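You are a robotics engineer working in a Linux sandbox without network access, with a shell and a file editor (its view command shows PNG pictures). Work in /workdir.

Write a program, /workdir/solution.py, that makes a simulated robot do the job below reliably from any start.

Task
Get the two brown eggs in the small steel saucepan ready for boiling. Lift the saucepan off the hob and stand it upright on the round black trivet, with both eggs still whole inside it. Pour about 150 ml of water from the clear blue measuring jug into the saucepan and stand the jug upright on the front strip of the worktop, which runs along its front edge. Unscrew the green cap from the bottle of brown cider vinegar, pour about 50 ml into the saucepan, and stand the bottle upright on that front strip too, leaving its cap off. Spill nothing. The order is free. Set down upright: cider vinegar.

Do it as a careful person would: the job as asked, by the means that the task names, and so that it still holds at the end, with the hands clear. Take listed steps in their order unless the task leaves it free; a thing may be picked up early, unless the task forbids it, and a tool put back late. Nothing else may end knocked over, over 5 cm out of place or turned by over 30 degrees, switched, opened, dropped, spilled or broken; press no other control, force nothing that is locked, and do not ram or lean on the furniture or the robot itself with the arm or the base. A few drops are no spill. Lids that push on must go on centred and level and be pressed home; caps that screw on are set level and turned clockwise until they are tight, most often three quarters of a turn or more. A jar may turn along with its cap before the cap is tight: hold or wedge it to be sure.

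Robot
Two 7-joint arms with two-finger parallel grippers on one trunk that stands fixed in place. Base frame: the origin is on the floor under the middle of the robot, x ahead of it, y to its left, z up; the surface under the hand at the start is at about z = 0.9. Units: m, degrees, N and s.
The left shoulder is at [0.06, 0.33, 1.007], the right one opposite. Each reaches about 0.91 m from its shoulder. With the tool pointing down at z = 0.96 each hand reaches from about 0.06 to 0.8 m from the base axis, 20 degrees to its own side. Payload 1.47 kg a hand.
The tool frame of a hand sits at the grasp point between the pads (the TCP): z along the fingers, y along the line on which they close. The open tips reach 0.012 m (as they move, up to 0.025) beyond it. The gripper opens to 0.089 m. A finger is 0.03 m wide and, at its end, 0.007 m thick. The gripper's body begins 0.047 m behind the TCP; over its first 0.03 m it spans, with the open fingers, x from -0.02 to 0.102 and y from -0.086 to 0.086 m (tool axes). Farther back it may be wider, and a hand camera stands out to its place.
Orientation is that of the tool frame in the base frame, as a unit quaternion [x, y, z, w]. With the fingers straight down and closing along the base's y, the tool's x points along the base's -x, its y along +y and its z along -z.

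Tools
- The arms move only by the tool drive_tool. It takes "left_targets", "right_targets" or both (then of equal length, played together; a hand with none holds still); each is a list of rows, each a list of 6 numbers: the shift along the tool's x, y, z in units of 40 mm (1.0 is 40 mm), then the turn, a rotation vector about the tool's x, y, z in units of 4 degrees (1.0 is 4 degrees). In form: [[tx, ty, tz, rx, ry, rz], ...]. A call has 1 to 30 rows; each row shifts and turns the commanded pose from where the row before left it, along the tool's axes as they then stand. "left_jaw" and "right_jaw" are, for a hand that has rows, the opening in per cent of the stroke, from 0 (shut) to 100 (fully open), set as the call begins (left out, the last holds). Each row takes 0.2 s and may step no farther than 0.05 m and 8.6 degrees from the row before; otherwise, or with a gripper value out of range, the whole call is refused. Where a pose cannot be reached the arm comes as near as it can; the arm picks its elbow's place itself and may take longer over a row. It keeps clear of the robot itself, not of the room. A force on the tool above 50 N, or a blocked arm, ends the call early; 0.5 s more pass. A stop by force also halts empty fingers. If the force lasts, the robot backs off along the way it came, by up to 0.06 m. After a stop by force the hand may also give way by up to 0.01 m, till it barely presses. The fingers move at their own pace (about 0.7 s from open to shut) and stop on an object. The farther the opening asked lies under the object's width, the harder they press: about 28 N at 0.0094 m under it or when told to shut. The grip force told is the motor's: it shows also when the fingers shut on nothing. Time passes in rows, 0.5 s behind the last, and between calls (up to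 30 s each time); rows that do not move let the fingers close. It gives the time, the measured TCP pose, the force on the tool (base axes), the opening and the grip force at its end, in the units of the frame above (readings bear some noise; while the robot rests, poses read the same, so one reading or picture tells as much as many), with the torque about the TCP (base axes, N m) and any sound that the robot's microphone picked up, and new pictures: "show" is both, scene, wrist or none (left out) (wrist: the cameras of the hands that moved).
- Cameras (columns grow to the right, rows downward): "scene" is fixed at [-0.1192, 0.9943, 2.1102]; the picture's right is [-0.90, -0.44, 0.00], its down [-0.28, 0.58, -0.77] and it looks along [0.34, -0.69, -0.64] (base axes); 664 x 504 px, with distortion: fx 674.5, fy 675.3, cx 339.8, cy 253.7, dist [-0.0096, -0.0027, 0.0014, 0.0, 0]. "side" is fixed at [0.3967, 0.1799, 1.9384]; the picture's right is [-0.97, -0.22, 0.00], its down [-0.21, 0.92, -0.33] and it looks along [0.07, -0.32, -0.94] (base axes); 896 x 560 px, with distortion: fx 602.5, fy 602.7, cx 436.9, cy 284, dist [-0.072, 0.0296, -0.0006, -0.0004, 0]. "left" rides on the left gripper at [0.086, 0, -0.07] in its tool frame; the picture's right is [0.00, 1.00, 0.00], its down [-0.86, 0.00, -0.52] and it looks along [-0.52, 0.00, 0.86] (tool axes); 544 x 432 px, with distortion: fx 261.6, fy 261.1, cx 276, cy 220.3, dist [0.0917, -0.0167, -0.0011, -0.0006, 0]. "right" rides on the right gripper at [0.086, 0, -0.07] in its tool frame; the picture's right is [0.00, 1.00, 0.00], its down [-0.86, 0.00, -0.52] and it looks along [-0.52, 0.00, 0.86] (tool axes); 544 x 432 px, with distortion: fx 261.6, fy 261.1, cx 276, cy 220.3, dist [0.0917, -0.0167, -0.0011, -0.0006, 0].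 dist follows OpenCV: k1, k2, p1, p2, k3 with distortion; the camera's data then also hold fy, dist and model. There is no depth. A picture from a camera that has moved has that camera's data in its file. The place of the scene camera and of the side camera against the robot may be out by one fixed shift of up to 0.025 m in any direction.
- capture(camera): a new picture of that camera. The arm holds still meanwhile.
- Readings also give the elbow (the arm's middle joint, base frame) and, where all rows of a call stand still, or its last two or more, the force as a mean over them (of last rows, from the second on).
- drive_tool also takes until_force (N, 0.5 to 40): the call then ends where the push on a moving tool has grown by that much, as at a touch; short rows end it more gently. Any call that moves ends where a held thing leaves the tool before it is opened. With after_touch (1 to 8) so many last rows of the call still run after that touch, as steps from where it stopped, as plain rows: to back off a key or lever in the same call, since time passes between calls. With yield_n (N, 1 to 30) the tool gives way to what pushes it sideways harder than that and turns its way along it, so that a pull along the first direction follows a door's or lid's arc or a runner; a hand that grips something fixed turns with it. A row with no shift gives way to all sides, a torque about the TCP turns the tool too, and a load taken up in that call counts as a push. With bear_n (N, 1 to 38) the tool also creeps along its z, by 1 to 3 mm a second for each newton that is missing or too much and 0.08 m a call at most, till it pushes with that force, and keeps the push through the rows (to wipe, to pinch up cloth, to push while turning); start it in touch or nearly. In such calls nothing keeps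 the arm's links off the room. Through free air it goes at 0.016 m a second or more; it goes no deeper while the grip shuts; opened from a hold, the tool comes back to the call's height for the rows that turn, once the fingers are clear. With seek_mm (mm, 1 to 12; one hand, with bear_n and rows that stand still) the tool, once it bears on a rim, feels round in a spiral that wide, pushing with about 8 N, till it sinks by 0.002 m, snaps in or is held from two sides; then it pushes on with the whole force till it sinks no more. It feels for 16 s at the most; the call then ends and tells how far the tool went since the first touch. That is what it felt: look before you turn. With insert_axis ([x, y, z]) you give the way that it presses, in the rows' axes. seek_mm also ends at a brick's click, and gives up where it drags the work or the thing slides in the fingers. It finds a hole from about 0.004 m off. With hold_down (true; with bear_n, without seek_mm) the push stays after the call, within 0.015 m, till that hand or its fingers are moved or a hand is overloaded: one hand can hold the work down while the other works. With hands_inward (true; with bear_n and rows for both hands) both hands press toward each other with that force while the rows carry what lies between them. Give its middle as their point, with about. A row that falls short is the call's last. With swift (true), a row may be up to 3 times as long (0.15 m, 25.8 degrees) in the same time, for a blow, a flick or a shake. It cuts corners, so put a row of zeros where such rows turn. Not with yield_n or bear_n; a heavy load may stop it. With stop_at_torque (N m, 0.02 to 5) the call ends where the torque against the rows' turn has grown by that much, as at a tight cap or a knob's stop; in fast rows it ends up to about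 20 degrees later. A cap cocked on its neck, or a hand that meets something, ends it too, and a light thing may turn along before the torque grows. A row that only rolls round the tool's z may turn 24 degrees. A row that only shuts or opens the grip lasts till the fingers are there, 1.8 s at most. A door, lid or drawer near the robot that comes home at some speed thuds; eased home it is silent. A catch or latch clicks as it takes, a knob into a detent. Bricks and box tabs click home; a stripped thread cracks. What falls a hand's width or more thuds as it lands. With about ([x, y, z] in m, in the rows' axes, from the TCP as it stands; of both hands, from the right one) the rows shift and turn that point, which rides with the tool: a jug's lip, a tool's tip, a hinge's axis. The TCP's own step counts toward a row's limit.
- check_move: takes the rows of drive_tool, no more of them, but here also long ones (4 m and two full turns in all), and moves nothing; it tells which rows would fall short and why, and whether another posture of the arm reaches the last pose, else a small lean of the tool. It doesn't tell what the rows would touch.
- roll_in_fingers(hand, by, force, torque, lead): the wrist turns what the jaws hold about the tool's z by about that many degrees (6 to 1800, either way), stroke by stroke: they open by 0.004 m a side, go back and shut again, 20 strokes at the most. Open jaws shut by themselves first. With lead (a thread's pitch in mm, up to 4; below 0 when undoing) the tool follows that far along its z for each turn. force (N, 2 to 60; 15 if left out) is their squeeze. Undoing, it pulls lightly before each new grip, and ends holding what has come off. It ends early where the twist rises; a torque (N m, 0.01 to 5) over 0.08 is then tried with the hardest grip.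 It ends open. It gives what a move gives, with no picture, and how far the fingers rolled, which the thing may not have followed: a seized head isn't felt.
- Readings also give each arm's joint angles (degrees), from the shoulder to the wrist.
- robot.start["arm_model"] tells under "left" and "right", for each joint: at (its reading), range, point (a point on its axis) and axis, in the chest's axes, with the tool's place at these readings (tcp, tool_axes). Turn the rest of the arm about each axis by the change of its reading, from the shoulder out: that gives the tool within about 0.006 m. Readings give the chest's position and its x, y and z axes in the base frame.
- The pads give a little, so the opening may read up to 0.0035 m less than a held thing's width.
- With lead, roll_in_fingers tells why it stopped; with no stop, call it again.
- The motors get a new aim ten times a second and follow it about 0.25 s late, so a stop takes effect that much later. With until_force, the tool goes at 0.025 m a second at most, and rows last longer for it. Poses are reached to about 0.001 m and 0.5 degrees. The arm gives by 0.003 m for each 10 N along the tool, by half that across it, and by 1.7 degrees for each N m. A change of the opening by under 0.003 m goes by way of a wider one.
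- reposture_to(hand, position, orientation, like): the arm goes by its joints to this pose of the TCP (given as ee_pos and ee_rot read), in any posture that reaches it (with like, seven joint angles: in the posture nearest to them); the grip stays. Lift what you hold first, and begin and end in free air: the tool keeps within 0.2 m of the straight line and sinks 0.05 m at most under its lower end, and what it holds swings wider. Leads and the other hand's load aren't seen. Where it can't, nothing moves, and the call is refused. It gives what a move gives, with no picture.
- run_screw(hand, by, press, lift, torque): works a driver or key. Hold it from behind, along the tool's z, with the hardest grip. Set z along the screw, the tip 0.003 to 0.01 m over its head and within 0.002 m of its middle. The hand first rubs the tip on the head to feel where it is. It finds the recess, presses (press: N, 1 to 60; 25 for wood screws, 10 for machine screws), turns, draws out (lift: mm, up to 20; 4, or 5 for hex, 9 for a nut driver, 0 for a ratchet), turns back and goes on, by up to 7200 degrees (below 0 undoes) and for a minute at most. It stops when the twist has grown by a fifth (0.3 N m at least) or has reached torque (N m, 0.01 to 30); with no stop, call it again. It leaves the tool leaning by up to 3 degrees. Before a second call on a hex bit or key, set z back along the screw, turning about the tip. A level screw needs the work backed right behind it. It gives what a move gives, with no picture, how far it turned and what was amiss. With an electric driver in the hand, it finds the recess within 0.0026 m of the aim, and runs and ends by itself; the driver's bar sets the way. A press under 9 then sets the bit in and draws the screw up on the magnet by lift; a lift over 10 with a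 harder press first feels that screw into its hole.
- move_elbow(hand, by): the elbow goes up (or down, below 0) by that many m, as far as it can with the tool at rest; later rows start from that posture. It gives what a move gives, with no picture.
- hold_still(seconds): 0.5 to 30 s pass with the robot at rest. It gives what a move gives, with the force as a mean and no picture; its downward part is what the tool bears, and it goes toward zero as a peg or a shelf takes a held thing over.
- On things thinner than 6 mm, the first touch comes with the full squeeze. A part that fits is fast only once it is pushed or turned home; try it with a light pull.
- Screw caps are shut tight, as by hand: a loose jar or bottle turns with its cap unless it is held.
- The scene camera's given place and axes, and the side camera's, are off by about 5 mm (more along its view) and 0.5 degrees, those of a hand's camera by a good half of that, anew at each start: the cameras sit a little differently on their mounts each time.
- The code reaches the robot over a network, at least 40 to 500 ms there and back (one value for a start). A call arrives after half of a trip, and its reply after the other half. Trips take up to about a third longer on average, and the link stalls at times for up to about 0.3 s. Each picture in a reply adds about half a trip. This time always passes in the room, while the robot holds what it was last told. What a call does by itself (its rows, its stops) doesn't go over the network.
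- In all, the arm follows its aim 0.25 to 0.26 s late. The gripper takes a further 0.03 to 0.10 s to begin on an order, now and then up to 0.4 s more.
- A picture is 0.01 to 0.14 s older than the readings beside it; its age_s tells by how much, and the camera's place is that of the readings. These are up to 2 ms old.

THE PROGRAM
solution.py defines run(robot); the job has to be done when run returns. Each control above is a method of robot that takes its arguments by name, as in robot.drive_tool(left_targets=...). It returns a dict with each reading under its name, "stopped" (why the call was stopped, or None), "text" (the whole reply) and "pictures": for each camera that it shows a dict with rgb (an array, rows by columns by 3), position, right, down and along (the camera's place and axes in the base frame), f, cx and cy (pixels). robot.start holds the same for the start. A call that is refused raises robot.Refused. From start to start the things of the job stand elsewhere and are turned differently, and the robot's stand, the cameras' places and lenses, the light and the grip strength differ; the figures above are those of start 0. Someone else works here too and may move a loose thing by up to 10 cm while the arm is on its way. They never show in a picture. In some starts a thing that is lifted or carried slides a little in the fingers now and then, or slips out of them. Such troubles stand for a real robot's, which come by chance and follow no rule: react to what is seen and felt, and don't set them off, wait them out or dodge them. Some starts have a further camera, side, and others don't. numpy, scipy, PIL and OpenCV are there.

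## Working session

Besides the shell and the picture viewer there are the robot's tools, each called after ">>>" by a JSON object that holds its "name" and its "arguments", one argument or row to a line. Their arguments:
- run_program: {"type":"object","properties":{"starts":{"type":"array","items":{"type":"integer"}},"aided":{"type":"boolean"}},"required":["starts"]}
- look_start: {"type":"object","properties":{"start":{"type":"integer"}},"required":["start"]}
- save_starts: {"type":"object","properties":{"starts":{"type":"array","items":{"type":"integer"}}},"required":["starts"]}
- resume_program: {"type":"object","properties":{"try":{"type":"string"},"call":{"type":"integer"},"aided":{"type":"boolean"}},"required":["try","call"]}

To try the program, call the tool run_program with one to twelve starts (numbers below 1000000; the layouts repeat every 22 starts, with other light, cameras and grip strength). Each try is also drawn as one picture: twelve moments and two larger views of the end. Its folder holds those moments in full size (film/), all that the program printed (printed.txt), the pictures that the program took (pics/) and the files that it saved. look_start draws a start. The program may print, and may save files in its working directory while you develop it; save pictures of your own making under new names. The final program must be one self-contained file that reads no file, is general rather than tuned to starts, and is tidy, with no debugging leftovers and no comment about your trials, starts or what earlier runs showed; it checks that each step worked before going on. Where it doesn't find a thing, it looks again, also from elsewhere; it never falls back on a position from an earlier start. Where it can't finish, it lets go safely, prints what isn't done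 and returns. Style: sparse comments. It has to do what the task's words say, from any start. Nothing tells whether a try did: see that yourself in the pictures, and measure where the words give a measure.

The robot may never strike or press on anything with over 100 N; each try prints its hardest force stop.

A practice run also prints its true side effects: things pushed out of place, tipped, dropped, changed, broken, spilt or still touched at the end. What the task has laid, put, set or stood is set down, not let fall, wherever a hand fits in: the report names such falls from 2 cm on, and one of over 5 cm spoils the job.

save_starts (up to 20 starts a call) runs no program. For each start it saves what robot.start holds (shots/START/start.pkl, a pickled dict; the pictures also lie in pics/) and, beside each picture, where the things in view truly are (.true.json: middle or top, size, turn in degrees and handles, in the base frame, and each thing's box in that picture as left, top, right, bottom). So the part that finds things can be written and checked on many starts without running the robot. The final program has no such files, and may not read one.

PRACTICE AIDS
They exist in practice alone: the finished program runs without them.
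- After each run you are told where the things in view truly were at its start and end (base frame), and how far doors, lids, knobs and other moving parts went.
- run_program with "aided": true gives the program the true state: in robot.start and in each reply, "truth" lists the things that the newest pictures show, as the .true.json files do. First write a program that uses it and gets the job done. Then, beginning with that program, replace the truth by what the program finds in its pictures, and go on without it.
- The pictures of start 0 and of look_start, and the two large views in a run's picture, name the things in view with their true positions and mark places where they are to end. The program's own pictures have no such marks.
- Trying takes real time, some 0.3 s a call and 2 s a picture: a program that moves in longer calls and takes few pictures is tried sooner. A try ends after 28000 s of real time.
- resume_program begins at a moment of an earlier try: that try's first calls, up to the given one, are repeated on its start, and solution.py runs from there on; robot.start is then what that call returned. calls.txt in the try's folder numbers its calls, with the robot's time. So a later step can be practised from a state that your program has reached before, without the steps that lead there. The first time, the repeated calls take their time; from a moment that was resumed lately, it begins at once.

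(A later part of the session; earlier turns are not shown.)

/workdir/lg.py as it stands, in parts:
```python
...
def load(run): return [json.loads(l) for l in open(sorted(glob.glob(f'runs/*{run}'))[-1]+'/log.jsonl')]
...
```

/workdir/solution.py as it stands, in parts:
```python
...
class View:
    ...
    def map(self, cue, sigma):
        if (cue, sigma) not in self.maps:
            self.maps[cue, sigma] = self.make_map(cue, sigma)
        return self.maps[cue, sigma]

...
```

View /workdir/v/eggs016.png

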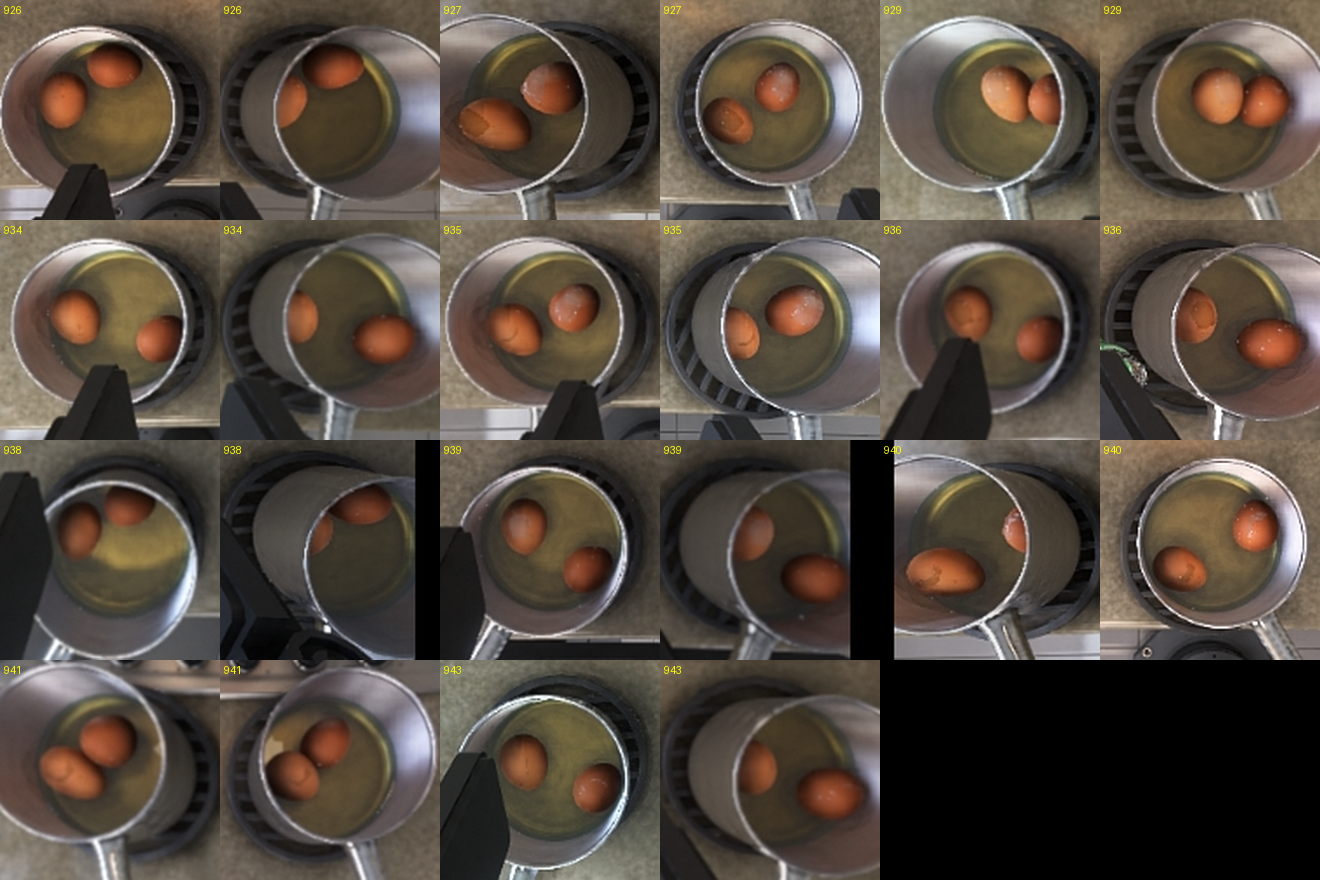

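```bash
cd /workdir && python3 - <<'E'
import glob,json,numpy as np,os
from PIL import Image, ImageDraw
T={927:(.458,.119),935:(.439,-.045),936:(.386,-.099)}
M=Image.new('RGB',(6*230,6*230))
for k,(s,t) in enumerate(T.items()):
    C=[]
    for p in sorted(glob.glob(f'runs/016_start{s}/pics/*.png')):
        if 'left' not in p and 'right' not in p: continue
        c=json.load(open(p[:-4]+'.json')); d=np.r_[t,.96]-c['position']
        z=d@c['along']; u=c['cx']+c['f']*(d@c['right'])/z; v=c['cy']+c['f']*(d@c['down'])/z; r=.08*c['f']/z
        if z>.05 and 20<u<524 and 20<v<412:
            im=Image.open(p).convert('RGB').crop((int(u-r),int(v-r),int(u+r),int(v+r))).resize((230,230),Image.LANCZOS)
            ImageDraw.Draw(im).text((4,4),f'{s} '+os.path.basename(p)[:-4],fill='yellow'); C.append(im)
    for n,im in enumerate(C[-12:]): i=12*k+n; M.paste(im,(i%6*230,i//6*230))
M.save('v/eggs016b.png')
E
for s in 927 935 936; do echo $s: $(awk '$4=="capture"{printf "%s@%d ",$1,$2}' runs/016_start$s/calls.txt); done; for s in 934 936 943; do echo == $s; awk '{t=$2; if (NR>125) printf "%s%.1f ", substr($4,1,1),t-p; p=t}' runs/016_start$s/calls.txt; echo; done
```

```text
927: 2@6 4@8 6@14 8@16 14@35 16@38 22@49 24@53 40@105 44@115 46@117 53@128 55@134 60@143 64@155 66@157 74@175 79@246 116@535 120@552 122@554 130@573 136@675 193@1148 197@1156 199@1159 201@1162 203@1164
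935: 2@5 4@7 6@13 8@14 14@34 16@36 21@47 23@50 38@95 42@107 44@109 50@118 52@124 57@131 61@143 63@144 70@160 75@232 130@686 134@700 136@701 143@717 149@818 208@1239 212@1246 214@1247 216@1249 218@1251
936: 2@5 4@7 6@13 8@15 14@34 16@36 21@47 23@51 38@110 42@120 44@122 50@131 52@136 57@144 61@159 63@161 70@177 75@250 105@447 109@465 111@467 118@483 124@584 185@1068 189@1075 191@1077 193@1078 195@1080
== 934
h30.8 h30.9 c0.3 d7.0 h4.7 d1.6 h10.8 d2.4 h4.7 d2.6 h10.8 d2.4 h4.8 d2.8 h10.8 d2.3 h4.8 d3.0 h10.8 d2.4 h4.8 d2.7 h12.1 d2.4 h4.8 d2.8 h10.8 d2.4 h4.8 h15.8 d2.3 h6.8 d2.4 h4.8 h15.8 h30.8 h30.9 d2.3 h4.9 d2.4 h4.7 h15.8 h30.8 h30.8 d2.6 h2.9 d2.4 h4.7 h15.8 h30.8 h30.8 d2.4 h3.8 d2.1 h4.9 h15.7 h30.8 h30.8 d5.6 h15.8 d3.5 d3.5 d1.2 d2.0 d1.6 c0.2 d4.6 m1.1 d2.3 c0.3 d1.7 c0.3 d1.8 c0.3 d1.9 c0.3 d10.4 m1.1 d2.1 m1.1 
== 936
h4.6 d1.2 h10.6 d2.2 h4.6 d2.5 h10.6 d2.0 h4.7 h15.6 d2.4 h10.6 d2.2 h4.6 d2.4 h10.6 d2.2 h4.6 d2.5 h10.6 d2.2 h4.6 d2.6 h11.0 d2.2 h4.6 d2.4 h10.6 d2.3 h4.6 h15.6 d2.4 h6.6 d2.2 h4.6 h15.6 h30.6 h30.6 d2.5 h2.9 d2.2 h4.6 h15.6 h30.6 h30.6 d2.2 h3.7 d2.2 h4.6 h15.6 h30.6 h30.6 d5.4 h15.6 d3.5 d2.7 d1.0 d2.0 d1.4 c0.1 d4.3 m0.9 d2.1 c0.1 d1.6 c0.1 d1.4 c0.1 d1.5 c0.1 d8.1 m1.3 d1.7 m0.9 
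== 943
c0.3 d7.3 h4.8 h15.7 d1.6 h10.8 d2.4 h4.8 d2.8 h10.8 d2.4 h4.8 d2.6 h10.8 d2.4 h4.8 d2.5 h10.8 d2.4 h4.8 d2.6 h10.8 d2.4 h4.7 d2.8 h12.6 d2.3 h4.8 h15.8 h30.8 h30.8 d2.6 h5.4 d2.4 h4.8 h15.8 h30.8 h30.8 d2.4 h4.5 d2.4 h4.8 h15.8 h30.8 h30.8 d2.4 h3.9 d2.2 h4.7 h15.8 h30.8 h30.8 d2.2 h1.9 d2.2 h4.8 h15.8 h30.8 h30.7 d2.7 h1.8 d2.4 h4.8 h15.8 h30.8 h30.8 d6.0 h15.7 d3.8 d3.2 d1.4 d2.1 d1.8 c0.3 d4.9 m1.1 d2.5 c0.3 d1.7 c0.3 d1.6 c0.4 d1.7 c0.3 d11.2 m1.1 d1.9 m1.1 
```

View /workdir/v/eggs016b.png

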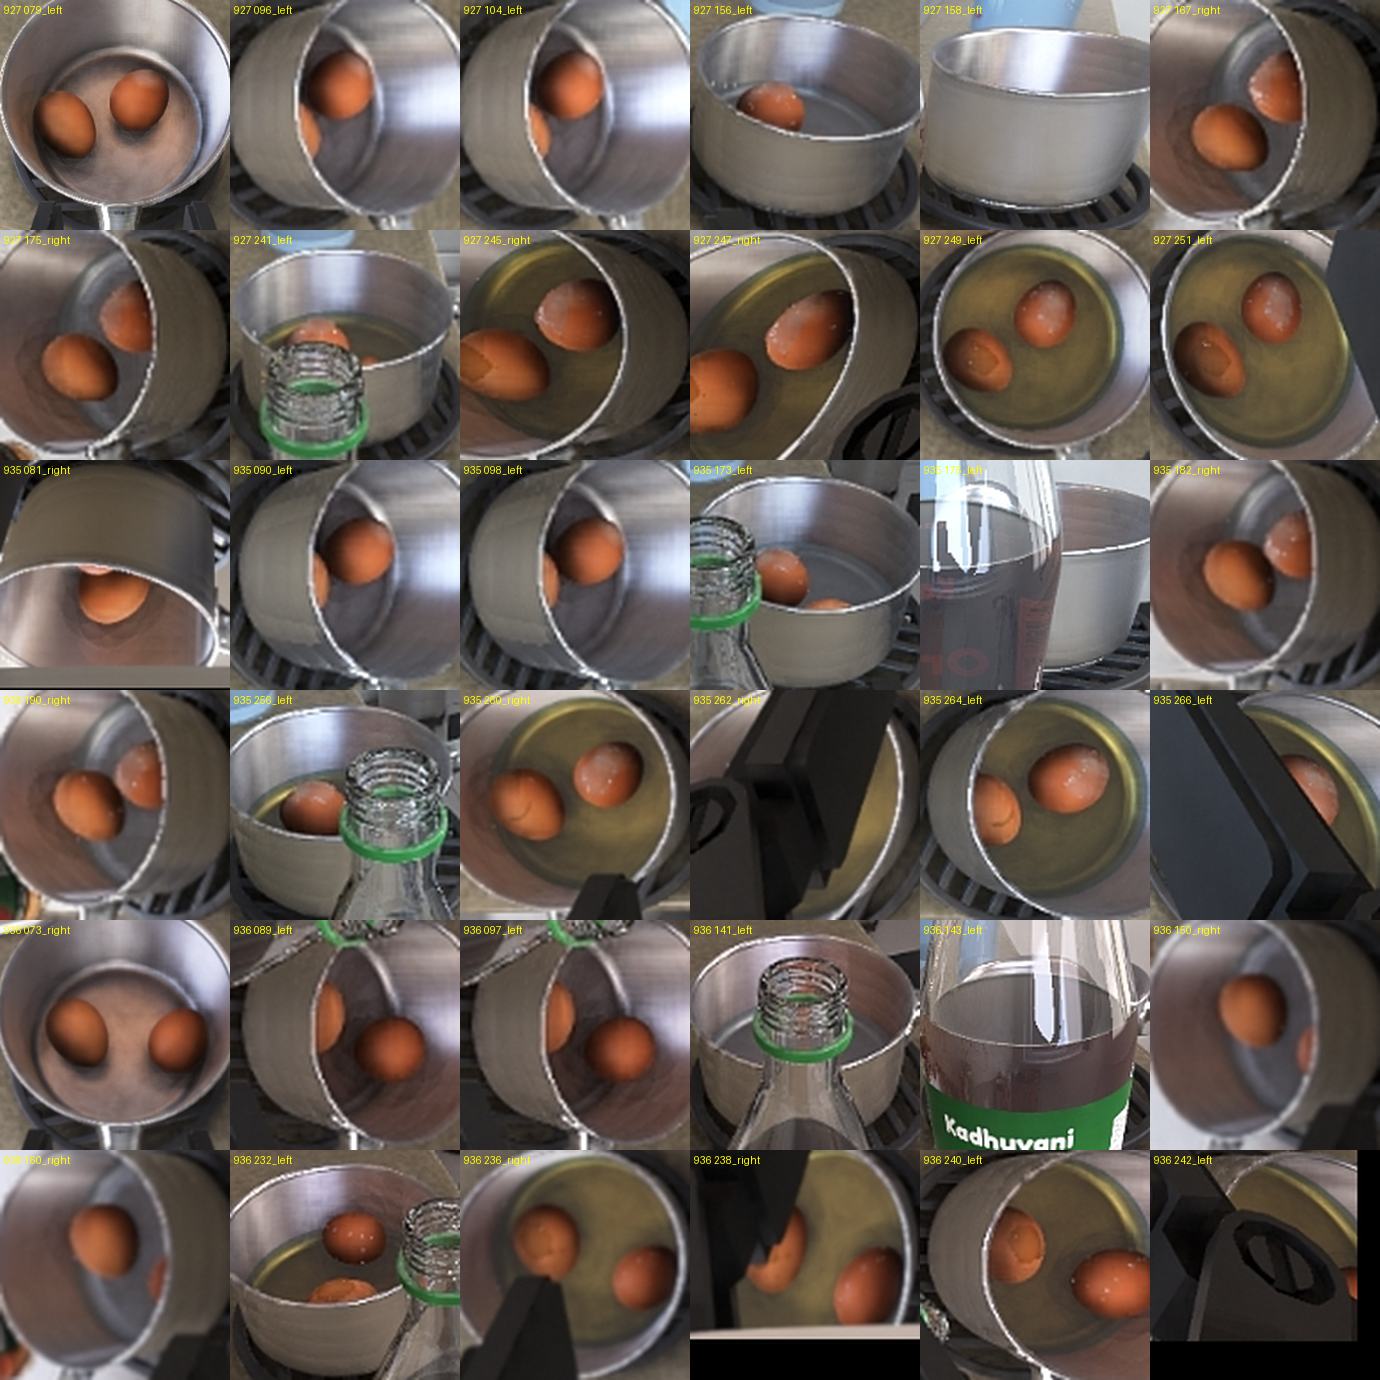

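```bash
cd /workdir && md5sum solution.py runs/016_start9{26,43}/solution.py tmp/final_v13.py; grep -nE "open\(|pickle|truth|savez|imwrite|\.save\(|import " solution.py; grep -n "#" solution.py | grep -viE "# -{4}" | cut -c1-140; python3 - <<'E'
import glob,json,numpy as np,cv2
from PIL import Image
def shot(s,p,xy,rad,levels,half,mid):
    c=json.load(open(p[:-4]+'.json')); im=np.array(Image.open(p).convert('RGB'))
    Rm=np.array([c['right'],c['down'],c['along']]); K=np.array([[c['f'],0,c['cx']],[0,c['fy'],c['cy']],[0,0,1]])
    pr=lambda P: cv2.projectPoints(np.atleast_2d((P-c['position'])@Rm.T),np.zeros(3),np.zeros(3),K,np.array(c['dist'],float))[0][:,0]
    m=np.r_[xy,.9+mid]; u,v=pr(m)[0]; r=half*c['f']/((m-c['position'])@Rm[2]); k=320/r
    big=cv2.warpAffine(im,np.array([[k,0,320-k*u],[0,k,320-k*v]]),(640,640),flags=cv2.INTER_CUBIC)
    a0=np.arctan2(*(np.array(c['position'][:2])-xy)[::-1])
    for h in levels:
        a=a0+np.radians(np.linspace(-15,15,7)); P=np.c_[xy[0]+rad(h)*np.cos(a),xy[1]+rad(h)*np.sin(a),np.full(7,.9+h)]
        q=np.int32((pr(P)-(u,v))*k+320); cv2.polylines(big,[q],False,(255,255,0),1); cv2.putText(big,f'{h*1000:.0f}',tuple(map(int,q[-1]+(4,4))),0,.4,(255,255,0),1)
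    cv2.putText(big,f'{s} {p.split("/")[-1]}',(5,18),0,.6,(255,0,255),2); return big
P=sorted(glob.glob('runs/016_start936/pics/*.png')); print([p.split('/')[-1][:-4] for p in P])
d=lambda a:np.array([np.cos(np.radians(a)),np.sin(np.radians(a))])
g=lambda n:glob.glob(f'runs/016_start936/pics/{n}_*.png')[0]
j0=np.array([.402,-.467])-.0145*d(52); j1=np.array([.388,-.494])-.0145*d(-73); jr=lambda h:.049+.011*h/.145
A=shot(936,g('000') if 0 else 'runs/016_start936/pics/'+[p.split('/')[-1] for p in P if 'right' in p and int(p.split('/')[-1][:3])>0][0],j0,jr,np.arange(.01,.06,.01),.1,.05)
B=shot(936,g('236'),j1,jr,np.arange(.01,.06,.01),.1,.05)
C=shot(936,g('141'),np.array([.452,.067]),lambda h:.032,np.arange(.11,.151,.01),.07,.13)
D=shot(936,g('232'),np.array([.386,.085]),lambda h:.032,np.arange(.11,.151,.01),.07,.13)
Image.fromarray(np.vstack([np.hstack([A,B]),np.hstack([C,D])])).save('v/levels016.png')
E
```

```text
6a98a6943a19175069e3e84e3a791ce9  solution.py
6a98a6943a19175069e3e84e3a791ce9  runs/016_start926/solution.py
6a98a6943a19175069e3e84e3a791ce9  runs/016_start943/solution.py
6a98a6943a19175069e3e84e3a791ce9  tmp/final_v13.py
2:from collections import namedtuple
3:from itertools import product
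5:import cv2
6:import numpy as np
7:from scipy.spatial.transform import Rotation
16:# Heights in m. Depths are counted from the worktop's front edge.
133:# Spheres (x, y, z, radius) in the tool frame; the last two are the fingers.
260:# An option for the planner: key poses of the tool, a cost of its own, and the grip and aim behind it.
400:            # The arm may have moved before the call ended.
557:# Points in a thing's own frame where a cue should show, with the outward normals of the planes of sight.
558:# Eyes are the camera's places in that frame, one for each pose that is tried.
611:# Each look is a list of (importance, agreement that counts as full, marks).
612:# Handles and spouts are part of it only where the pose's turn is tried too.
892:# A hold on a thing whose frame is turned by yaw: the tool's pose in that frame, the opening to come
893:# with (per cent), the width once shut, and the way out as shifts in that frame.
896:# A vessel pours along its -x. The lip stands back from the pan's middle, first upright and then tipped.
897:# Up to dry_tilt nothing flows; beyond it well under flow ml for each degree.
1336:                # The arm may stop a little short; each spell must be steeper than the last all the same.
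1401:            # It had slid down in the fingers till it rested on something.
['000_left', '000_right', '000_scene', '000_side', '003_right', '005_right', '008_left', '010_left', '018_right', '020_right', '027_left', '029_left', '050_left', '055_right', '057_right', '064_left', '067_left', '073_right', '078_right', '080_right', '089_left', '097_left', '136_right', '141_left', '143_left', '150_right', '160_right', '232_left', '236_right', '238_right', '240_left', '242_left']
```

View /workdir/v/levels016.png

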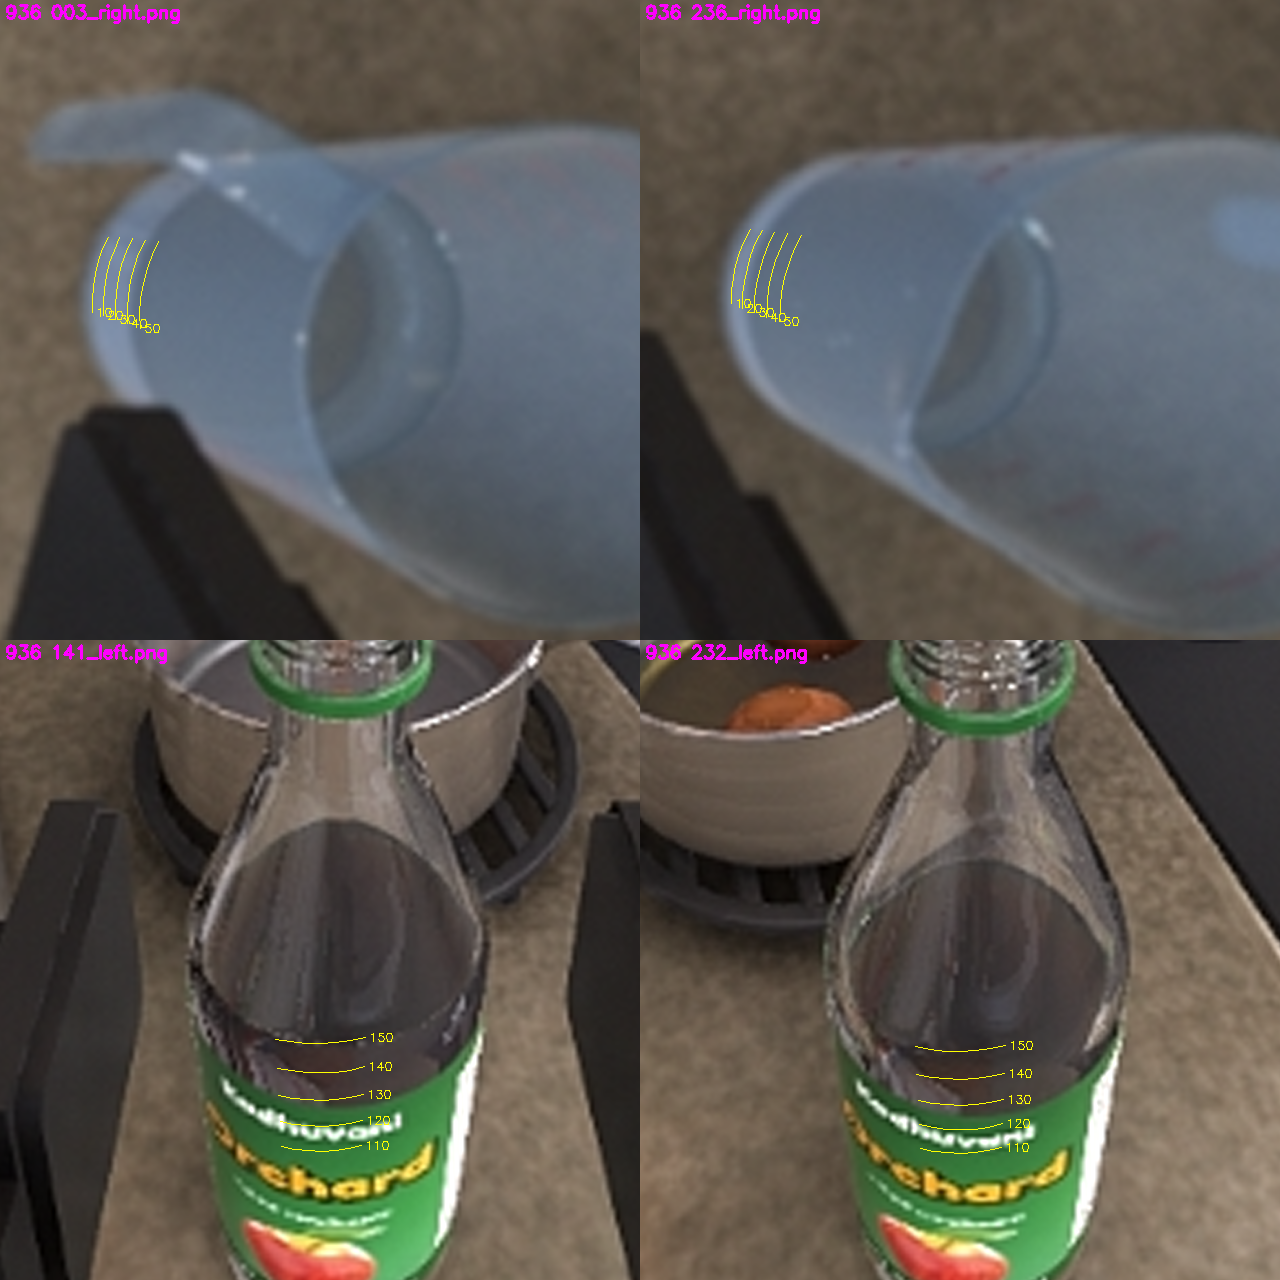

